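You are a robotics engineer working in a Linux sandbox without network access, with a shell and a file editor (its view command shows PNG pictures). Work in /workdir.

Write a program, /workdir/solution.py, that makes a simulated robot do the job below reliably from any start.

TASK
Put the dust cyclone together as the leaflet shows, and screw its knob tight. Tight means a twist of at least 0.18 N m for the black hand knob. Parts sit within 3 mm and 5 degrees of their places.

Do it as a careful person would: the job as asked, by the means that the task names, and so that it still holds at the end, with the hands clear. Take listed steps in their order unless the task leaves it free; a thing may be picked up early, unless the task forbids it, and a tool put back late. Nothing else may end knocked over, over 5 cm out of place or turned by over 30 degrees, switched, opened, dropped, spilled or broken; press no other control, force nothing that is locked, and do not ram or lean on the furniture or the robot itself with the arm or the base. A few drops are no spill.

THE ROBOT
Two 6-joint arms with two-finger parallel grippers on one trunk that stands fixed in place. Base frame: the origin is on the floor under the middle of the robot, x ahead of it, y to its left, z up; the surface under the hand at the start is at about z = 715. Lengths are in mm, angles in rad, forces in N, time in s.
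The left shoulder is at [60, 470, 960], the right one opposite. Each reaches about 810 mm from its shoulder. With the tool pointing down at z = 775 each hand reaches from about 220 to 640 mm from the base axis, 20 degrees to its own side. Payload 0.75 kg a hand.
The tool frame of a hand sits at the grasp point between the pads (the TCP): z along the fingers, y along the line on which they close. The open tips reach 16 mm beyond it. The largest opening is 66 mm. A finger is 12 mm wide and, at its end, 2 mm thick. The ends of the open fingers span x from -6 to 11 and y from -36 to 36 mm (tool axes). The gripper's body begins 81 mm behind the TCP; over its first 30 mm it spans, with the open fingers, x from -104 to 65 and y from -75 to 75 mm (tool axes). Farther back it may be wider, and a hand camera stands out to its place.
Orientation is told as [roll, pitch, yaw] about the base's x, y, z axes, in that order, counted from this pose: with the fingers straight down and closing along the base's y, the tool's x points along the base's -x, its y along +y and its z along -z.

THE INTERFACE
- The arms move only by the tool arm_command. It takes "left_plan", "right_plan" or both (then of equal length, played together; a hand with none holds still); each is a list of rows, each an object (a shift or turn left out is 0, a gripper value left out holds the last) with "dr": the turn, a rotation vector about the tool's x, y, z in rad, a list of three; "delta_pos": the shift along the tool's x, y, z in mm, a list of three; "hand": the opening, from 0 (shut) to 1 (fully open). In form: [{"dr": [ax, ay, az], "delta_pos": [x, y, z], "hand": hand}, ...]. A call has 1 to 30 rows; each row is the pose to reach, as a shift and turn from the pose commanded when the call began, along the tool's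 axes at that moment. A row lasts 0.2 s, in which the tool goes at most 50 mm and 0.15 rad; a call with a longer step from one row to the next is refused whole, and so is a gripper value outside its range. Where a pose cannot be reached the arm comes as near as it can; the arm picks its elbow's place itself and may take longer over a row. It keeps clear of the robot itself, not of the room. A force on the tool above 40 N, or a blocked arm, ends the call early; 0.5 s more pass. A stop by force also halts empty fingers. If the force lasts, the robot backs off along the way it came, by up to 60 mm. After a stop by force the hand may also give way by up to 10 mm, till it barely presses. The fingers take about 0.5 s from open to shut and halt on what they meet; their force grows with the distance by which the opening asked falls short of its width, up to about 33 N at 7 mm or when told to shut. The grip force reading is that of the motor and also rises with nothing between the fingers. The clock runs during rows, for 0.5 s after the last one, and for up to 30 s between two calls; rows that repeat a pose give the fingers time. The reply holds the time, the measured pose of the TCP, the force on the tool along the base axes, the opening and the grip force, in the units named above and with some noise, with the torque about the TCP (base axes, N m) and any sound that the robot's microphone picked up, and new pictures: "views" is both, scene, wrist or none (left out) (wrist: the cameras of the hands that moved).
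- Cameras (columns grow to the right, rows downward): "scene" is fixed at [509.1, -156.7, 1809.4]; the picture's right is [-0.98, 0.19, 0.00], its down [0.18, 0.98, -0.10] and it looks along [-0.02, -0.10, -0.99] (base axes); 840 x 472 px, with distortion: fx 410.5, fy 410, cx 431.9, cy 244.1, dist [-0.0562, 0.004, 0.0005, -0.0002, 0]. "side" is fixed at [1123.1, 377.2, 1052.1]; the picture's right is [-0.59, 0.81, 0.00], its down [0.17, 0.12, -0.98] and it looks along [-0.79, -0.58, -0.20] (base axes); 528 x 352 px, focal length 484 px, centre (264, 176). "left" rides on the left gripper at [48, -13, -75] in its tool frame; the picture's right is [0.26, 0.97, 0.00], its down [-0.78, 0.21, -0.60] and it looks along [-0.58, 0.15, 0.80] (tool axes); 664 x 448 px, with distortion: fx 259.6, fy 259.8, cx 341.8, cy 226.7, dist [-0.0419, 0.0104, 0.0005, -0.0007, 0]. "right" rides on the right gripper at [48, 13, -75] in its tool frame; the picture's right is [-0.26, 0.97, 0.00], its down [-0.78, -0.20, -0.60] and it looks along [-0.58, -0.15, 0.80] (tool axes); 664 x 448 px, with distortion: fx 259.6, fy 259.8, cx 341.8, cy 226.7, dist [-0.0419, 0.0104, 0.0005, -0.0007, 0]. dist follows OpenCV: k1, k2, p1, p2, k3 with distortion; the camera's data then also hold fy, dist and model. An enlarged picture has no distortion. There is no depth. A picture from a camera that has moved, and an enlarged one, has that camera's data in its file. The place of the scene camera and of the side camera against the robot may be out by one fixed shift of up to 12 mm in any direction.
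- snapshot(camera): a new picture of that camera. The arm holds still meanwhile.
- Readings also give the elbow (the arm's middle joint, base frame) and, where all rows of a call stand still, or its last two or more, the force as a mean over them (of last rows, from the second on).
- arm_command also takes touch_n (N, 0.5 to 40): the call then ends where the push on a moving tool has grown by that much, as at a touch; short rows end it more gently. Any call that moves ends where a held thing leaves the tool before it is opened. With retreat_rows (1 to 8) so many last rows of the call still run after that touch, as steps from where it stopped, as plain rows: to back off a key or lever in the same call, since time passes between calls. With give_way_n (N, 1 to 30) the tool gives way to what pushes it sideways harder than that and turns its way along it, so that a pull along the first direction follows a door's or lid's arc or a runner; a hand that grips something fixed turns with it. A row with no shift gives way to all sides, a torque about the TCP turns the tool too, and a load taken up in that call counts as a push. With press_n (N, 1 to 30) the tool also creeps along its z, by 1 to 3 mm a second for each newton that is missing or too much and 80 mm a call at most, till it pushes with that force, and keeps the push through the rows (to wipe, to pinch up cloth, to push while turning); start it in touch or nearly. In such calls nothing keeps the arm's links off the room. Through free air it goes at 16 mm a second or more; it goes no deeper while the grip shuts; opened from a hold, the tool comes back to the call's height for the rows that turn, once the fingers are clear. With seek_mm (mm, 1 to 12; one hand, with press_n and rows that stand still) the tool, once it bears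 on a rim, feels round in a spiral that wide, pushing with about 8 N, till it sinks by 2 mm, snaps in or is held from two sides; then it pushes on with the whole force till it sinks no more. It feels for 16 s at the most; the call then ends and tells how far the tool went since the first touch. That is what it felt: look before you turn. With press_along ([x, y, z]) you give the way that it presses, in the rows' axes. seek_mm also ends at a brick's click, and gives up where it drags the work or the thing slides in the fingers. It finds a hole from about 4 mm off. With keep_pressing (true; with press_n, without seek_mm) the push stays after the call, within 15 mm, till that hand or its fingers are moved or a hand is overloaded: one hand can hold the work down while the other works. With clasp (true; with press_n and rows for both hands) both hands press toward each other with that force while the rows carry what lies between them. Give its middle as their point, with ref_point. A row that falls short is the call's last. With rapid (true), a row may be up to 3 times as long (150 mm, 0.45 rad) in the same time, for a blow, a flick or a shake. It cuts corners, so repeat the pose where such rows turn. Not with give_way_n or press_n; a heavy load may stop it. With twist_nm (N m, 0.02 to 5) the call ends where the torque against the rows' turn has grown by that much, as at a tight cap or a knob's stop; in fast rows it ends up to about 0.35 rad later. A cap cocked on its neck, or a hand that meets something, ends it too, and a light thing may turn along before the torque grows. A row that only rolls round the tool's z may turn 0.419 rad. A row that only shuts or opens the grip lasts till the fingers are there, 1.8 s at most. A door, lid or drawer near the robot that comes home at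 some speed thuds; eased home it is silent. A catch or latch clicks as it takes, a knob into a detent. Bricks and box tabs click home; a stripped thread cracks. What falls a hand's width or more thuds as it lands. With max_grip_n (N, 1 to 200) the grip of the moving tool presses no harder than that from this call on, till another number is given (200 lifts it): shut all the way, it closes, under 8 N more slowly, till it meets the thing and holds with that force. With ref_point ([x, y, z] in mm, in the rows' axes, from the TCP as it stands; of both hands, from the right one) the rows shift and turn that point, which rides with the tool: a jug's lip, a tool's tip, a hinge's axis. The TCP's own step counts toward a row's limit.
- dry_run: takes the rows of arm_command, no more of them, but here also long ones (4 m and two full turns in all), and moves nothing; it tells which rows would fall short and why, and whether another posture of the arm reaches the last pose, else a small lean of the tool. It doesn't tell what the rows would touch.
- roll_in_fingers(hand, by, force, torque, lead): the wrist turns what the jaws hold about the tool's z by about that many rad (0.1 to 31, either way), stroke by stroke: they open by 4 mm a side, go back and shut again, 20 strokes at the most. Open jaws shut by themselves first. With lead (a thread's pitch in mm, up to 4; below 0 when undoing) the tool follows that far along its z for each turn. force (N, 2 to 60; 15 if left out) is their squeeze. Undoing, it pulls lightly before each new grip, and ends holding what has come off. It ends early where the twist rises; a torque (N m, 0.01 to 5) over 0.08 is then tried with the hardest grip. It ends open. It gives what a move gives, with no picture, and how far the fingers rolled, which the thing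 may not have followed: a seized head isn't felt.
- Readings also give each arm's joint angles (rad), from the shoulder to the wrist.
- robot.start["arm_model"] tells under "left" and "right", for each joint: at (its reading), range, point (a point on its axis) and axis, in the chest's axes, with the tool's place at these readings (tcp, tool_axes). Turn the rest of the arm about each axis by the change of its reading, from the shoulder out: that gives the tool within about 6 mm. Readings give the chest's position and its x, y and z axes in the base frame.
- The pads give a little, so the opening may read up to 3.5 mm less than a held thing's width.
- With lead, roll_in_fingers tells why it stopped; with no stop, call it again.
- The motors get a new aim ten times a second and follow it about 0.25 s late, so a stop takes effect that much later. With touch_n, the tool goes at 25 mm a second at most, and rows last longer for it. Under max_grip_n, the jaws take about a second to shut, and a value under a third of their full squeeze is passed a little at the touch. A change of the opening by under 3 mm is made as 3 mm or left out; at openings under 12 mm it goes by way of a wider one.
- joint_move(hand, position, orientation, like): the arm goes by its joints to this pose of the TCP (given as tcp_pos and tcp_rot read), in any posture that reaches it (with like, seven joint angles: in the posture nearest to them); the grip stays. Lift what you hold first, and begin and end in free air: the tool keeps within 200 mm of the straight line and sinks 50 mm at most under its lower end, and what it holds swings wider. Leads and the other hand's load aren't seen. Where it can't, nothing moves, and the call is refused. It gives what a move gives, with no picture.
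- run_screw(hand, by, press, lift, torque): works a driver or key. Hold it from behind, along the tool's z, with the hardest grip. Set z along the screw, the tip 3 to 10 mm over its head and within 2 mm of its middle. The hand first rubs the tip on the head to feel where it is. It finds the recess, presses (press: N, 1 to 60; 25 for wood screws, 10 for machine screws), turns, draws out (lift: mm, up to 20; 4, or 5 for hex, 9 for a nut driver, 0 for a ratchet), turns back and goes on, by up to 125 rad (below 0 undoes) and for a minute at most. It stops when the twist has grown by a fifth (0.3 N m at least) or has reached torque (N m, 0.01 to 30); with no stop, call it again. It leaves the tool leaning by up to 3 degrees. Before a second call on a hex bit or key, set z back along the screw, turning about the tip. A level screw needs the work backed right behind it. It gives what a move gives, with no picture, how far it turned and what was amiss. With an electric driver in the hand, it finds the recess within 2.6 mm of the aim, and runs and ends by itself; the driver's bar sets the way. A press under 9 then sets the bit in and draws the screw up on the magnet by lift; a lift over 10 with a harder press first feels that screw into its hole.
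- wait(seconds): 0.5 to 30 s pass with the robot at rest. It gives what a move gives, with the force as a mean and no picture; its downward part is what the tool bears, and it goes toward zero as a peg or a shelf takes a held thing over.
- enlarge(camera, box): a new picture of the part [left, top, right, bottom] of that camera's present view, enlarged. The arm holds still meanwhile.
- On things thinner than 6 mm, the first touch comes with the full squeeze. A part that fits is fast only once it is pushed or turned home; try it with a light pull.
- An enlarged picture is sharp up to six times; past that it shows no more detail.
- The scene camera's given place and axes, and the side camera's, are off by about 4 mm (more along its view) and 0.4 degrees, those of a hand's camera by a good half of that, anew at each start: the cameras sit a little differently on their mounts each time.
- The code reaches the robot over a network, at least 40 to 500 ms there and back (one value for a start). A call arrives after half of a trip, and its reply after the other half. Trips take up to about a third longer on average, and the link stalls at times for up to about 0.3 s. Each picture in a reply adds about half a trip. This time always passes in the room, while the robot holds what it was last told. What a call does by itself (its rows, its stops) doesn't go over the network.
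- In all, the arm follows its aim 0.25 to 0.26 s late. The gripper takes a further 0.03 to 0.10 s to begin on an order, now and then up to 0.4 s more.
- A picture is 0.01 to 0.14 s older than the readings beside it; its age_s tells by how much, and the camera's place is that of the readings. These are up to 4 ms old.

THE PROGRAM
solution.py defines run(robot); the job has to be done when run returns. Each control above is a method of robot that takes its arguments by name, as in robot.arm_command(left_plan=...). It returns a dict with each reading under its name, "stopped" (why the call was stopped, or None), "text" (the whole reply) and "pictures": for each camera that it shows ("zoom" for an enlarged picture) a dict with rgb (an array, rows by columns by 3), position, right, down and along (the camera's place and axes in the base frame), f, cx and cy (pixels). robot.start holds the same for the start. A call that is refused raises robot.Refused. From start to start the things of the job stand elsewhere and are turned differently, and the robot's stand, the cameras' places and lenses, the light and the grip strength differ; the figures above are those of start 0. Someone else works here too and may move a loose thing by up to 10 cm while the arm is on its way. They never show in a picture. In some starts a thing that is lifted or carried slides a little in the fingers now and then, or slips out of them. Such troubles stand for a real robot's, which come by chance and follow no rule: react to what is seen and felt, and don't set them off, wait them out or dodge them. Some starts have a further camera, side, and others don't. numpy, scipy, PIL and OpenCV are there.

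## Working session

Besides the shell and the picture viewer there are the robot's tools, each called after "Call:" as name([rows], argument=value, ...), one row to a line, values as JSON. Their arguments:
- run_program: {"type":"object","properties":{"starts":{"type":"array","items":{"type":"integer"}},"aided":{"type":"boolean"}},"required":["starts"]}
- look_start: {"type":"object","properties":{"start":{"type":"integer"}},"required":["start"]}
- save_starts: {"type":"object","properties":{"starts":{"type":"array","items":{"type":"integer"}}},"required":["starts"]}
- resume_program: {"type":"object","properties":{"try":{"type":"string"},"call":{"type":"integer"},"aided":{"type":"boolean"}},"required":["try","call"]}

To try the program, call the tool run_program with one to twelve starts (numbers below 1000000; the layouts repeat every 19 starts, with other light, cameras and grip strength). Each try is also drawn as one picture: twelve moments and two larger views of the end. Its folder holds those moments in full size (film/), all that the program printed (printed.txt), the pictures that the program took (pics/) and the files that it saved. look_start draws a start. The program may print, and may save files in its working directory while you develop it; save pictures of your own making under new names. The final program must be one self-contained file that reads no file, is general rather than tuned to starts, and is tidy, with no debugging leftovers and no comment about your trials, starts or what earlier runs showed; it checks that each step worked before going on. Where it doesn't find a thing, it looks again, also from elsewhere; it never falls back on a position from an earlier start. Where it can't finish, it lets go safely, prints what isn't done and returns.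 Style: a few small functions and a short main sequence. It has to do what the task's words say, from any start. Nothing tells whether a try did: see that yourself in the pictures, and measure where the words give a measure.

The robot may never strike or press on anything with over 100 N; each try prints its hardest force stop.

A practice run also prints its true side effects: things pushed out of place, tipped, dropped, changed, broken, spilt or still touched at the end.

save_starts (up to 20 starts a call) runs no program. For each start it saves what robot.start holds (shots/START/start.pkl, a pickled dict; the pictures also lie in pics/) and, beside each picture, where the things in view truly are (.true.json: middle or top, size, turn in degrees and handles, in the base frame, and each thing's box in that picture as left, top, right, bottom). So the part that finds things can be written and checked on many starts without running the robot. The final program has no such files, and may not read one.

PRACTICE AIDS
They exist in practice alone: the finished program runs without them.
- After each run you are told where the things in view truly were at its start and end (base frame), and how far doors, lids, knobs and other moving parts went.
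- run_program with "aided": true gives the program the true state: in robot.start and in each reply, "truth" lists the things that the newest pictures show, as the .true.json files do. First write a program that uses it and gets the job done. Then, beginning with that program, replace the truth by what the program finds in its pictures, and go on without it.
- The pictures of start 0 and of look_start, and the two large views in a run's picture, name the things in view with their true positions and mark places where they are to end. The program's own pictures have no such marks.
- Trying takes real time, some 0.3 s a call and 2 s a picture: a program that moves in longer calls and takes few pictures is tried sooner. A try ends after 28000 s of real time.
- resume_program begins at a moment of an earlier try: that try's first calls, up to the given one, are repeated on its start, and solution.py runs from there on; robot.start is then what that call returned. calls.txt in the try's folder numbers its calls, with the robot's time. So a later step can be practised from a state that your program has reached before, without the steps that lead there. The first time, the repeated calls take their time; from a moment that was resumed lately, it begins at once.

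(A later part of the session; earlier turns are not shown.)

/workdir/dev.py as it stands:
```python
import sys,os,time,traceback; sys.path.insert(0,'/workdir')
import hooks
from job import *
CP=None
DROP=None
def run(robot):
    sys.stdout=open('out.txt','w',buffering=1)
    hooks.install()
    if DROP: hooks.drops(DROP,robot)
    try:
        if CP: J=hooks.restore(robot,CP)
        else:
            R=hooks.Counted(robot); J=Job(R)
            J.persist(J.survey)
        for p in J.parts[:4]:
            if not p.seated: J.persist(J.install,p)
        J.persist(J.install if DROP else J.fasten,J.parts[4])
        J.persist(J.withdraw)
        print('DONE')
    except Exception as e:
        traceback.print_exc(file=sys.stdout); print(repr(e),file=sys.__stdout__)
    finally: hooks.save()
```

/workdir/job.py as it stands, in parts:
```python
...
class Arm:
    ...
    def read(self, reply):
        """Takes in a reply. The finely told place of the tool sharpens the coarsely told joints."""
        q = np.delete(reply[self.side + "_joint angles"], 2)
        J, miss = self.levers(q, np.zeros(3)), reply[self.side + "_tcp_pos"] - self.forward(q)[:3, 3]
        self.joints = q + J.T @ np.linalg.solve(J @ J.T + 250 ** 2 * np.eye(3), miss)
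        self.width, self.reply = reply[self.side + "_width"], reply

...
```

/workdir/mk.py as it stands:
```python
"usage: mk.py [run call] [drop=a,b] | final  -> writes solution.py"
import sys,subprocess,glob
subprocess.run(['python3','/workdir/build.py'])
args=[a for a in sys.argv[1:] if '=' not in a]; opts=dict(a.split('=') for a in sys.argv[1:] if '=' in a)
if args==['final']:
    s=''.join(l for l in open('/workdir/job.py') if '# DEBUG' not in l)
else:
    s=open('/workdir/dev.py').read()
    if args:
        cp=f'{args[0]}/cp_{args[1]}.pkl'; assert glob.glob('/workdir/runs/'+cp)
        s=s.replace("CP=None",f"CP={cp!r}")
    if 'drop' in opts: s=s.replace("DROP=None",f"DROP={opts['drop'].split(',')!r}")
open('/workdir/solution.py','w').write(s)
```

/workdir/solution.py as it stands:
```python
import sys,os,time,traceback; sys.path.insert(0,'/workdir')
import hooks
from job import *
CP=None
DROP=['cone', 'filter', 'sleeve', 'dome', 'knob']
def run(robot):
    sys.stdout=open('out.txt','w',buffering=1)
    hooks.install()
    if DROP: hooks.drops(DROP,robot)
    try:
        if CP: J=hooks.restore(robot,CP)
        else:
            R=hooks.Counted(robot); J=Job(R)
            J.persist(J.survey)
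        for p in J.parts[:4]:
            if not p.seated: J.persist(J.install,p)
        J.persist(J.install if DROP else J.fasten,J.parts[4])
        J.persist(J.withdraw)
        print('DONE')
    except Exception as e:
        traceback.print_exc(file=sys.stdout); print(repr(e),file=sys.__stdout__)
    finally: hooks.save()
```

```bash
cd /workdir; for d in runs/034_* runs/037_* runs/039_* runs/032_*; do echo -n "$d $(grep -c peck $d/out.txt); "; done; echo; grep -n -i -E "peck|knob" runs/034_start84/out.txt | cut -c1-200 | tail -40
```

```text
runs/034_start77 5; runs/034_start78 5; runs/034_start79 6; runs/034_start80 5; runs/034_start81 6; runs/034_start84 5; runs/034_start87 5; runs/034_start88 5; runs/034_start90 5; runs/034_start91 5; runs/034_start93 5; runs/034_start94 5; runs/037_start100 6; runs/037_start101 5; runs/037_start102 5; runs/037_start103 5; runs/037_start104 5; runs/037_start105 5; runs/037_start106 5; runs/037_start95 7; runs/037_start96 6; runs/037_start97 6; runs/037_start98 5; runs/037_start99 5; runs/039_start107 5; runs/039_start108 5; runs/039_start109 19; runs/039_start110 5; runs/039_start111 5; runs/039_start112 5; runs/039_start113 6; runs/039_start114 5; runs/039_start115 5; runs/039_start116 5; runs/039_start117 6; runs/039_start118 5; runs/032_start63 16; runs/032_start66 6; runs/032_start70 5; runs/032_start73 7; 
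59:  [26] recog knob q=0.11 at [ 416.3 -365.6  726.1] tilt [ 2.6 -4.2] moved [-0.4  4.6  5.3] in tool [ -43.5 -151.2  291.3] 0.2s
60:  [27] recog knob q=0.14 at [ 420.2 -189.5  722.2] tilt [-2.2 -1.7] moved [ 2.3 -7.2  1.4] in tool [-65.6  23.6 296. ] 0.3s
61:  [28] recog knob q=0.12 at [ 418.  -311.3  724. ] tilt [2.3 2.7] moved [2.1 3.3 3.2] in tool [-50.6 -97.2 293.6] 0.6s
64:  candidates knob 1 [[435.0, 129.0, 721.0], [536.0, -151.0, 721.0], [490.0, 230.0, 721.0], [189.0, -26.0, 721.0], [249.0, 127.0, 721.0]] 0.7s
65:  [29] recog knob q=0.77 at [433.3 130.8 724.5] tilt [-0.   0.2] moved [-1.8  1.7  3.7] in tool [-76.6 184.  297.9] 0.2s
83:peck 0 [0. 0. 0.] [ -0.7  -1.4 132.8] [ -1.9  -1.6 132.5]
104:peck 0 [0. 0. 0.] [ -0.6   0.  132.8] [ -1.4   0.2 132.5]
128:peck 0 [0. 0. 0.] [ 0.6  0.4 95.6] [-0.   0.8 95.1]
150:peck 0 [0. 0. 0.] [ 0.8  1.  54. ] [ 0.5  0.7 53.4]
156:knob left [ 0.2 29.9 30. ]
163:  [61] recog knob q=0.70 at [432.9 134.9 727.8] tilt [0.  0.2] moved [-0.4  4.1  3.3] in tool [ 6.7  3.4 79.7] 0.2s
165:  [62] recog knob q=0.65 at [432.6 135.  728.3] tilt [0.  0.2] moved [-0.3  0.1  0.5] in tool [10.1  1.  47.6] 0.2s
168:  [63] locate knob q=0.68 at [430.6 136.2 765.4] tilt [ 0.4 -0.4] moved [-0.2  0.7 -0.2] in tool [ 9.7  0.2 22.2] 0.1s
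171:  [64] locate knob q=0.61 at [ 376.2 -123.2  892.9] tilt [0.7 0.4] moved [-0.3  0.1 -0.5] in tool [10.1 -0.  22.5] 0.2s
173:  [65] locate knob q=0.55 at [ 377.2 -122.9  862.2] tilt [-0.2  0.5] moved [ 0.4 -0.6 -3. ] in tool [11.   0.  25.4] 0.1s
174:  [66] locate knob q=0.32 at [ 370.3 -113.1  871. ] tilt [  8.  -18.4] moved [-6.5  9.3  5.8] in tool [16.9 -1.5 11.8] 2.5s
175:peck 0 [0. 0. 0.] [  1.1  -1.2 137. ] [  1.1  -2.3 134.3]
179:  [67] locate knob q=0.54 at [ 376.6 -122.8  862.2] tilt [-0.4  0.5] moved [ 0.3 -2.2 -0.7] in tool [14.5  1.1 43.6] 0.4s
184:  [69] recog knob q=0.76 at [ 375.7 -121.8  862.2] tilt [0.9 0.3] moved [-0.3 -0.   3.7] in tool [ 3.3 -0.5 53.4] 0.2s
185:knob at [ -0.3  -0.  134.7] 0.0
186:  [70] recog knob q=0.78 at [ 374.6 -123.7  861.8] tilt [-0.2 -0.8] moved [-1.  -1.9 -0.4] in tool [-3.9  3.  52.2] 0.2s
188:  [71] recog knob q=0.66 at [ 374.7 -123.6  861.8] tilt [-0.4 -0.8] moved [ 0.   0.1 -0. ] in tool [-1.8 -2.2 20. ] 0.3s
190:  [72] recog knob q=0.68 at [ 374.4 -123.5  862.1] tilt [ 0.  -0.7] moved [-0.3  0.1  0.3] in tool [-0.  -0.7 20. ] 0.8s
193:  [73] recog knob q=0.72 at [ 374.1 -123.3  861. ] tilt [-0.2 -0.3] moved [-0.3  0.2 -1.1] in tool [-1.9  2.1 20.2] 0.2s
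196:  [74] recog knob q=0.65 at [ 374.2 -124.2  859.8] tilt [ 0.1 -0.4] moved [ 0.1 -0.9 -1.2] in tool [-2.5  2.  20.5] 0.2s
199:  [75] recog knob q=0.64 at [ 374.2 -123.9  858.9] tilt [-0.  -0.7] moved [ 0.   0.3 -0.9] in tool [-2.   1.7 21.1] 0.2s
202:  [76] recog knob q=0.70 at [ 374.1 -125.6  857.9] tilt [-0.4 -0.6] moved [-0.1 -1.7 -0.9] in tool [-1.9  3.8 21.6] 0.2s
204:  [77] recog knob q=0.68 at [ 374.1 -125.6  857.5] tilt [-0.2 -0.7] moved [-0.   0.1 -0.5] in tool [ 0.7  0.2 19.2] 0.2s
206:  [78] recog knob q=0.68 at [ 373.8 -125.9  858. ] tilt [ 0.1 -0.4] moved [-0.3 -0.3  0.5] in tool [-0.9 -0.8 19.9] 0.2s
209:  [79] recog knob q=0.66 at [ 374.4 -126.4  856.9] tilt [-0.5 -0.7] moved [ 0.6 -0.5 -1.1] in tool [-1.7 -0.5 21.2] 0.2s
212:  [80] recog knob q=0.71 at [ 374.  -126.6  855.8] tilt [-0.5  0.3] moved [-0.4 -0.2 -1.1] in tool [-1.1  1.9 21.5] 0.2s
215:  [81] recog knob q=0.67 at [ 376.1 -124.6  855.4] tilt [0.6 0.4] moved [ 2.1  2.  -0.5] in tool [-1.   0.2 21.6] 0.2s
217:  [82] recog knob q=0.70 at [ 376.5 -124.8  855.1] tilt [0.4 0.7] moved [ 0.4 -0.2 -0.3] in tool [ 0.8 -2.8 20.5] 0.2s
219:  [83] recog knob q=0.65 at [ 376.2 -124.7  855.2] tilt [0.3 0.8] moved [-0.2  0.   0.1] in tool [ 0.5 -2.2 19.7] 0.2s
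243:  [84] recog knob q=0.71 at [ 376.4 -126.4  855. ] tilt [0.4 0.7] moved [ 0.2 -1.6 -0.3] in tool [-0.4 -0.2 19.8] 0.2s
267:  [85] recog knob q=0.72 at [ 376.6 -126.   854.6] tilt [0.4 0.8] moved [ 0.2  0.4 -0.4] in tool [-1.1 -0.3 20.1] 0.2s
291:  [86] recog knob q=0.70 at [ 376.6 -126.2  854.7] tilt [0.5 0.8] moved [-0.  -0.2  0.1] in tool [-0.4 -0.5 20.5] 0.2s
315:  [87] recog knob q=0.73 at [ 376.8 -125.8  854.6] tilt [0.6 0.6] moved [ 0.2  0.4 -0.1] in tool [ 1.1  0.3 21.5] 0.2s
338:  [89] recog knob q=0.74 at [ 377.3 -124.8  854.1] tilt [1.  0.3] moved [ 0.4  0.6 -4. ] in tool [ 1.6 -3.8 61.2] 0.2s
339:knob at [ -0.1   0.7 127. ] 0.0
```

```bash
cd /workdir; grep -n -E "peck|^knob|^end|Trying" runs/032_start63/out.txt | cut -c1-200 | tail -40; sed -n '/^knob left\|^knob right/,$p' runs/032_start63/out.txt | head -90 | cut -c1-190
```

```text
87:peck 0 [0. 0. 0.] [  1.2   0.  134.1] [  2.    0.1 133.6]
88:end [-0.6  0.  15.6]
108:peck 0 [0. 0. 0.] [  0.    1.2 129.4] [  0.6   1.  128.9]
109:end [-0.6 -0.4 49.1]
132:peck 0 [0. 0. 0.] [-1.7 -0.4 96.5] [-1.9 -0.6 96.3]
133:end [ 0.7 -0.2 51.1]
154:peck 0 [0. 0. 0.] [-0.7  0.7 53. ] [-0.5  0.5 52.6]
155:end [ 1.   0.9 34.3]
160:knob left [ 0.3 15.3 15. ]
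178:peck 0 [0. 0. 0.] [  2.2  -1.3 139.9] [  2.2  -0.9 139.1]
181:peck 1 [-0.  0.  0.] [  0.6  -0.4 139.1] [  1.2  -0.7 139.2]
184:peck 2 [ 0.  -0.5  0. ] [ -0.3  -1.5 138.5] [  0.2  -1.3 138.8]
187:peck 3 [0.5 0.6 0. ] [  0.2   0.6 138.7] [ -0.    1.2 139.5]
190:peck 4 [-0.9 -0.2  0. ] [ -1.2  -0.3 139.7] [ -0.1  -1.1 139.4]
193:peck 5 [ 0.9 -0.6  0. ] [  0.4  -0.6 138.8] [  1.1  -0.7 138.6]
196:peck 6 [-0.3  1.2  0. ] [  0.4   1.1 138.8] [  0.7   1.5 139.2]
199:peck 7 [-0.6 -1.2  0. ] [ -0.3  -2.9 139.5] [  0.6  -2.7 139.1]
202:peck 8 [1.4 0.5 0. ] [  2.    1.3 138.8] [  3.1   0.7 138.2]
205:peck 9 [-1.4  0.6  0. ] [ -2.    1.8 138.4] [ -0.9   1.  138.8]
208:peck 10 [ 0.7 -1.5  0. ] [  0.6  -2.3 139.1] [  1.4  -2.2 139.2]
211:peck 11 [0.5 1.7 0. ] [  0.1   1.8 145.4] [ -1.6   0.6 135.2]
212:end [ -1.6   0.6 135.2]
218:knob at [  0.2  -1.1 136.3] 0.0
261:Trying again: the left arm was stopped in row 15 (left hand): the held thing left the tool.
267:knob at [ -0.1  -0.  127.6] 0.0
284:knob at [ -0.1  -0.  128.5] 0.0
knob left [ 0.3 15.3 15. ]
  move right to [474.6  28.7 982. ] within 15 miss [-0.4  0.3 -0.3] calls 1 t 332.0
  move right to [ 389.9 -379.9 1070. ] within 30 miss [-0.2 -3.3  0.7] calls 1 t 339.0
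  move left to [476.2  30.4 895.9] within 4 miss [1.2 0.6 1.9] calls 1 t 345.6
  [62] locate stack q=0.62 at [472.8  31.2 730.7] tilt [-0. -0.] moved [-3.5  0.9  5.1] in tool [ 47.1  -3.7 159.7] 0.2s
  move left to [477.6  30.7 912. ] within 15 miss [-0.7  0.3 -2.9] calls 1 t 347.0
  move left to [359.1 146.6 808. ] within 4 miss [-0.5 -0.3  2.3] calls 1 t 355.2
  [63] recog knob q=0.74 at [344.6 130.6 728.8] tilt [0.  0.2] moved [-5.8 -2.2  2.9] in tool [ 1.6 -4.9 82.8] 0.2s
  move left to [348.3 136.7 778.2] within 2 miss [-0.5  0.9 -1.4] calls 1 t 358.6
  [64] recog knob q=0.75 at [344.5 130.5 728.7] tilt [0.1 0.3] moved [-0.1 -0.2 -0.1] in tool [ 4.6 -0.  48.2] 0.2s
  move left to [344.7 130.9 753. ] within 1.5 miss [-0.5  0.4 -1.1] calls 1 t 360.3
  fingers (0,) 32.5 23.1 t 361.5
  [65] locate knob q=0.72 at [345.6 129.9 768.3] tilt [-0.8 -0.2] moved [ 0.2 -1.5  1.2] in tool [ 5.3  0.1 21.4] 0.2s
  move left to [345.7 130.4 937.8] within 15 miss [-2.3  2.2 -3.4] calls 1 t 365.6
  move left to [472.4  31.7 917.8] within 4 miss [ 3.5 -0.8 -0.8] calls 1 t 373.0
  [66] locate knob q=0.66 at [477.3  30.3 894.1] tilt [-0.7  0.6] moved [ 0.2 -0.3 -0.3] in tool [ 5.1  0.1 21.8] 0.1s
  move left to [472.3  31.7 898.1] within 0.8 miss [-0.1  0.6 -0.4] calls 8 t 380.7
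  [67] locate knob q=0.67 at [475.1  30.4 869.9] tilt [-2.   1.5] moved [ 0.1 -0.1  0.2] in tool [ 4.9  0.1 21.6] 0.1s
peck 0 [0. 0. 0.] [  2.2  -1.3 139.9] [  2.2  -0.9 139.1]
  move left to [471.6  31.8 897.9] within 0.8 miss [-0.   1.2  1.9] calls 10 t 393.0
  [68] locate knob q=0.69 at [474.1  30.6 869.9] tilt [-1.   1.3] moved [ 0.3 -0.4 -0.3] in tool [ 4.4  0.  22. ] 0.1s
peck 1 [-0.  0.  0.] [  0.6  -0.4 139.1] [  1.2  -0.7 139.2]
  move left to [471.4  31.4 898.2] within 0.8 miss [ 0.2 -0.4 -0.8] calls 4 t 399.5
  [69] locate knob q=0.69 at [473.2  29.9 869.5] tilt [-0.2  0.5] moved [ 0. -0. -0.] in tool [ 4.4  0.1 22.1] 0.1s
peck 2 [ 0.  -0.5  0. ] [ -0.3  -1.5 138.5] [  0.2  -1.3 138.8]
  move left to [471.8  33.2 898.2] within 0.8 miss [-0.2  0.   0.8] calls 10 t 411.2
  [70] locate knob q=0.70 at [472.7  32.3 870.2] tilt [ 0.6 -0.7] moved [-0.4  0.5  0.4] in tool [ 4.9  0.1 21.5] 0.2s
peck 3 [0.5 0.6 0. ] [  0.2   0.6 138.7] [ -0.    1.2 139.5]
  move left to [470.7  32.2 897.8] within 0.8 miss [-0.2  0.6 -0.4] calls 3 t 417.4
  [71] locate knob q=0.68 at [472.9  30.  870.1] tilt [-1.   1.5] moved [ 0.4 -0.5 -0.4] in tool [ 4.5  0.  22. ] 0.1s
peck 4 [-0.9 -0.2  0. ] [ -1.2  -0.3 139.7] [ -0.1  -1.1 139.4]
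  move left to [472.6  32.1 898.2] within 0.8 miss [ 0.3 -1.8  0.9] calls 10 t 429.6
  [72] locate knob q=0.69 at [474.   30.6 869.3] tilt [-0.2  0.3] moved [-0.   0.1  0.1] in tool [ 4.5  0.1 21.9] 0.1s
peck 5 [ 0.9 -0.6  0. ] [  0.4  -0.6 138.8] [  1.1  -0.7 138.6]
  move left to [471.5  33.8 898.1] within 0.8 miss [-0.9  0.8  0.3] calls 10 t 441.5
  [73] locate knob q=0.69 at [473.4  32.7 869.9] tilt [ 0.4 -0.1] moved [-0.2  0.1  0.1] in tool [ 4.8  0.  21.7] 0.1s
peck 6 [-0.3  1.2  0. ] [  0.4   1.1 138.8] [  0.7   1.5 139.2]
  move left to [471.1  31.4 898. ] within 0.8 miss [0.  0.2 1.3] calls 3 t 446.8
  [74] locate knob q=0.68 at [473.6  28.5 869.9] tilt [-0.9  1.1] moved [ 0.1 -0.2 -0.2] in tool [ 4.6 -0.  22. ] 0.1s
peck 7 [-0.6 -1.2  0. ] [ -0.3  -2.9 139.5] [  0.6  -2.7 139.1]
  move left to [472.5  34.2 898.2] within 0.8 miss [-0.3  1.4 -2.6] calls 10 t 458.9
  [75] locate knob q=0.68 at [475.8  32.1 869. ] tilt [-0.2  0.2] moved [-0.1  0.   0.1] in tool [ 4.6 -0.  22. ] 0.1s
peck 8 [1.4 0.5 0. ] [  2.    1.3 138.8] [  3.1   0.7 138.2]
  move left to [469.4  33.6 898.2] within 0.8 miss [ 0.4  0.3 -1. ] calls 4 t 466.4
  [76] locate knob q=0.69 at [471.9  32.  869.5] tilt [-1.6  1.6] moved [ 0.1 -0.1  0.2] in tool [ 4.4 -0.  21.8] 0.1s
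peck 9 [-1.4  0.6  0. ] [ -2.    1.8 138.4] [ -0.9   1.  138.8]
  move left to [472.4  30.7 898. ] within 0.8 miss [ 0.2 -0.6 -0.7] calls 2 t 471.9
  [77] locate knob q=0.71 at [474.4  29.1 869.9] tilt [ 0.  -0.2] moved [-0.1  0.2  0.1] in tool [ 4.6  0.  21.7] 0.1s
peck 10 [ 0.7 -1.5  0. ] [  0.6  -2.3 139.1] [  1.4  -2.2 139.2]
  move left to [472.   34.3 897.9] within 0.8 miss [-0.2 -0.4 -0.5] calls 4 t 478.7
  [78] locate knob q=0.73 at [471.2  31.6 865.9] tilt [-0.1  0.3] moved [-0.   0.   0.1] in tool [ 4.6  0.  21.6] 0.2s
peck 11 [0.5 1.7 0. ] [  0.1   1.8 145.4] [ -1.6   0.6 135.2]
end [ -1.6   0.6 135.2]
CHECKPOINT  call 366 t 485.6
  [79] locate knob q=0.65 at [471.2  31.5 866.2] tilt [-0.  -0.1] moved [-1.6  0.4  0.4] in tool [11.6 -0.4 43.2] 0.2s
  move left to [471.8  32.3 917.6] within 4 miss [-0.5 -0.8  2.1] calls 1 t 490.6
  [80] locate stack q=0.66 at [470.8  32.7 729.4] tilt [-0. -0.] moved [-2.1  1.5 -1.3] in tool [ 29.8  -0.1 186.5] 0.2s
  [81] recog knob q=0.66 at [471.4  31.7 865.7] tilt [-0.6 -0.3] moved [ 0.6 -1.   5.3] in tool [ 7.1 -0.7 51.6] 0.2s
knob at [  0.2  -1.1 136.3] 0.0
  [82] recog knob q=0.82 at [470.7  31.9 865.7] tilt [-0.2  0.5] moved [-0.7  0.2 -0.1] in tool [-7.4  4.1 51.1] 0.2s
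  move left to [470.   33.5 885.6] within 1 miss [ 0.   0.5 -5.1] calls 3 t 496.7
  [83] recog knob q=0.65 at [470.7  32.1 865.3] tilt [-0.5  0.4] moved [-0.   0.1 -0.3] in tool [ 0.1  0.9 14.6] 0.2s
  move left to [470.   33.5 885.3] within 1 miss [-1.1  2.2 -1.6] calls 3 t 499.9
  [84] recog knob q=0.66 at [470.6  32.  865.8] tilt [-0.5  0.5] moved [-0.  -0.   0.4] in tool [ 1.7  0.3 17.9] 0.2s
  move left to [470.   33.5 885.7] within 1 miss [ 0.1  0.6 -1.1] calls 2 t 501.9
stroke 2.6 [ -0.4  -0.5 136.3] 0.7 lean 6.4 in tool [ 0.3  1.  18.9] 0.03
  fingers (0, 4) 33.1 5.9 t 503.9
  [85] recog knob q=0.65 at [471.3  31.6 864.6] tilt [-0.8  0.1] moved [ 0.7 -0.5 -1.1] in tool [-0.9 -0.1 19.9] 0.2s
stroke 2.6 [  0.1  -1.3 135.2] 0.9 lean 6.1 in tool [-0.9 -0.1 19.9] 0.08
  fingers (0, 4) 32.9 3.7 t 514.7
  [86] recog knob q=0.65 at [471.   28.3 863.6] tilt [-0.5  0.6] moved [-0.3 -3.2 -1. ] in tool [ 1.4 -0.5 18.3] 0.2s
stroke 2.6 [ -1.5  -4.1 134.2] 0.8 lean 5.9 in tool [ 1.4 -0.5 18.3] 0.06
  fingers (0, 4) 33.2 4.6 t 526.1
  [87] recog knob q=0.73 at [470.6  26.3 862.6] tilt [-0.5  0.3] moved [-0.4 -2.  -1. ] in tool [ 2.4  1.3 23.9] 0.2s
  move left to [469.9  28.3 882.6] within 1 miss [-0.2 -1.6  1.1] calls 3 t 537.4
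  [88] recog knob q=0.68 at [470.5  26.1 862.5] tilt [-0.6  0.4] moved [-0.2 -0.3 -0.1] in tool [-2.5  1.2 20.7] 0.2s
  move left to [469.9  28.  882.4] within 1 miss [-0.5 -0.3  0.8] calls 1 t 538.5
  [89] recog knob q=0.68 at [470.4  25.9 862.9] tilt [-0.5  0.4] moved [-0.  -0.2  0.4] in tool [-1.2  1.  20.3] 0.2s
stroke 2.6 [ -3.   -6.1 133.4] 0.7 lean 7.1 in tool [-1.2  1.  20.3] 0.06
  fingers (0, 4) 32.5 5.5 t 540.8
  [90] recog knob q=0.71 at [473.4  37.6 861.9] tilt [-0.4  0.5] moved [ 3.  11.7 -0.9] in tool [-7.9 -1.1 19.9] 0.2s
  move left to [471.8  37.3 881.9] within 1 miss [ 0.9 -0.4  6.9] calls 3 t 552.2
  [91] recog knob q=0.68 at [473.9  37.2 861.7] tilt [-0.7  0.4] moved [ 0.5 -0.4 -0.3] in tool [-3.3  0.4 26.8] 0.2s
  move left to [472.2  36.9 881.6] within 1 miss [-0.9  1.2 -5.5] calls 3 t 555.0
  [92] recog knob q=0.68 at [473.8  37.4 861.9] tilt [-0.8  0.5] moved [-0.1  0.3  0.2] in tool [-0.8 -1.3 14.3] 0.2s
  move left to [472.1  37.2 881.9] within 1 miss [-0.8  1.6 -2.6] calls 3 t 557.8
stroke 2.6 [  4.7   3.1 132.5] 0.9 lean 5.2 in tool [ 0.5 -1.3 17.6] 0.09
  fingers (0, 4) 33.6 2.4 t 559.6
  [93] recog knob q=0.68 at [472.7  35.1 860.7] tilt [-0.7  0.5] moved [-1.1 -2.4 -1.2] in tool [ 0.2 -1.2 19.9] 0.2s
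stroke 2.6 [  2.7   1.4 131.3] 0.9 lean 5.5 in tool [ 0.2 -1.2 19.9] 0.09
```

```bash
cd /workdir; cat build.py; for f in src/*.py; do echo "== $f"; head -3 $f | cat -A | cut -c1-80; tail -3 $f | cat -A | cut -c1-80; done; python3 -m pyflakes --version; python3 -m pycodestyle --version
```

```text
import glob
def source(): return ''.join(open(f).read() for f in sorted(glob.glob('/workdir/src/[a-z]_*.py')))
if __name__=='__main__': open('/workdir/job.py','w').write(source())
== src/a_geometry.py
"""Puts the dust cyclone together: cone, filter, sleeve and dome on the foot's p
$
Lengths are in mm and angles in rad; a pose is a 4 x 4 matrix in the base frame.
def gap(A, B):$
    return np.linalg.norm(A[:3, 3] - B[:3, 3])$
$
== src/b_shapes.py
$
# ---------------------------------------------------------------- the parts$
$
            Part("sleeve", SLEEVE, with_sleeve, 54, 42, 0, 101, 50, 49, (25, 90)
            Part("dome", DOME, CLOSED, 48, 89, 80, 60, 33, 33, (20, 90, 130, 180
            Part("knob", KNOB, CLOSED, 33, 14, 0, 140, 134, 135, (20, 49, 90, 18
== src/c_vision.py
$
# ---------------------------------------------------------------- seeing$
$
        if all(gap(T, other) > 20 or T[:3, 2] @ other[:3, 2] < .5 for other in b
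            best.append(T)$
    return best[:5]$
== src/d_arm.py
$
# ---------------------------------------------------------------- the arms$
$
            arm.offsets = arm.offsets + change[6 * k:6 * k + 6]$
    return pose(change[12:] + BOARD * Z)$
$
== src/e_plan.py
$
$
# ---------------------------------------------------------------- planning$
    clear = room.clearance(tools.reshape(-1, 4, 4), min(OPEN, part.width + 16)).
    costs = [max(map(arm.strain, way)) + np.exp((6 - c) / 4) if c > 1 else np.in
    return min(costs), tools[np.argmin(costs), 0]$
== src/f_job.py
$
$
# ---------------------------------------------------------------- the job$
        for arm in self.arms:$
            self.park(arm)$
        return True$
== src/g_main.py
$
$
def run(robot):$
        print(f"Stopped: {failure}. Not done: {', '.join(name for name, *_ in st
        with contextlib.suppress(Failure):$
            job.persist(job.withdraw)$
python3.13: No module named pyflakes
python3.13: No module named pycodestyle
```

```bash
cd /workdir; cat > build.py <<'EOF'
import glob
def source(): return '\n\n\n'.join(open(f).read().strip('\n') for f in sorted(glob.glob('/workdir/src/[a-z]_*.py')))+'\n'
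if __name__=='__main__': open('/workdir/job.py','w').write(source())
EOF
python3 mk.py final; awk 'length>120{print FILENAME": "FNR}' solution.py; grep -n -i -E "debug|print\(|open\(|start [0-9]|trial" solution.py; python3 - <<'EOF'
import ast,re,collections
src=open('/workdir/solution.py').read()
t=ast.parse(src)
names=collections.Counter(re.findall(r'[A-Za-z_]\w*',src))
for n in ast.walk(t):
    if isinstance(n,(ast.FunctionDef,ast.ClassDef)) and names[n.name]<2: print('unused',n.name)
    if isinstance(n,ast.Name) and isinstance(n.ctx,ast.Store) and names[n.id]<2: print('unused var',n.id,n.lineno)
    if isinstance(n,ast.Attribute) and isinstance(n.ctx,ast.Store) and names[n.attr]<2: print('unused attr',n.attr,n.lineno)
L=sorted(((n.end_lineno-n.lineno+1,n.name) for n in ast.walk(t) if isinstance(n,ast.FunctionDef)),reverse=True)
print(L[:10],len(L),len(src.splitlines()))
EOF
cp solution.py tmp/final_v1.py
```

```text
1048:                print(f"Trying again: {trouble}.")
1069:        print("The cyclone is put together and its knob is tight.")
1071:        print(f"Stopped: {failure}. Not done: {', '.join(name for name, *_ in steps)}.")
[(32, 'place'), (20, 'calibrate'), (19, 'search'), (19, 'install'), (19, '__init__'), (18, 'plan'), (17, 'is_seated'), (17, 'fit'), (16, 'run'), (16, 'pinch')] 104 1073
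```

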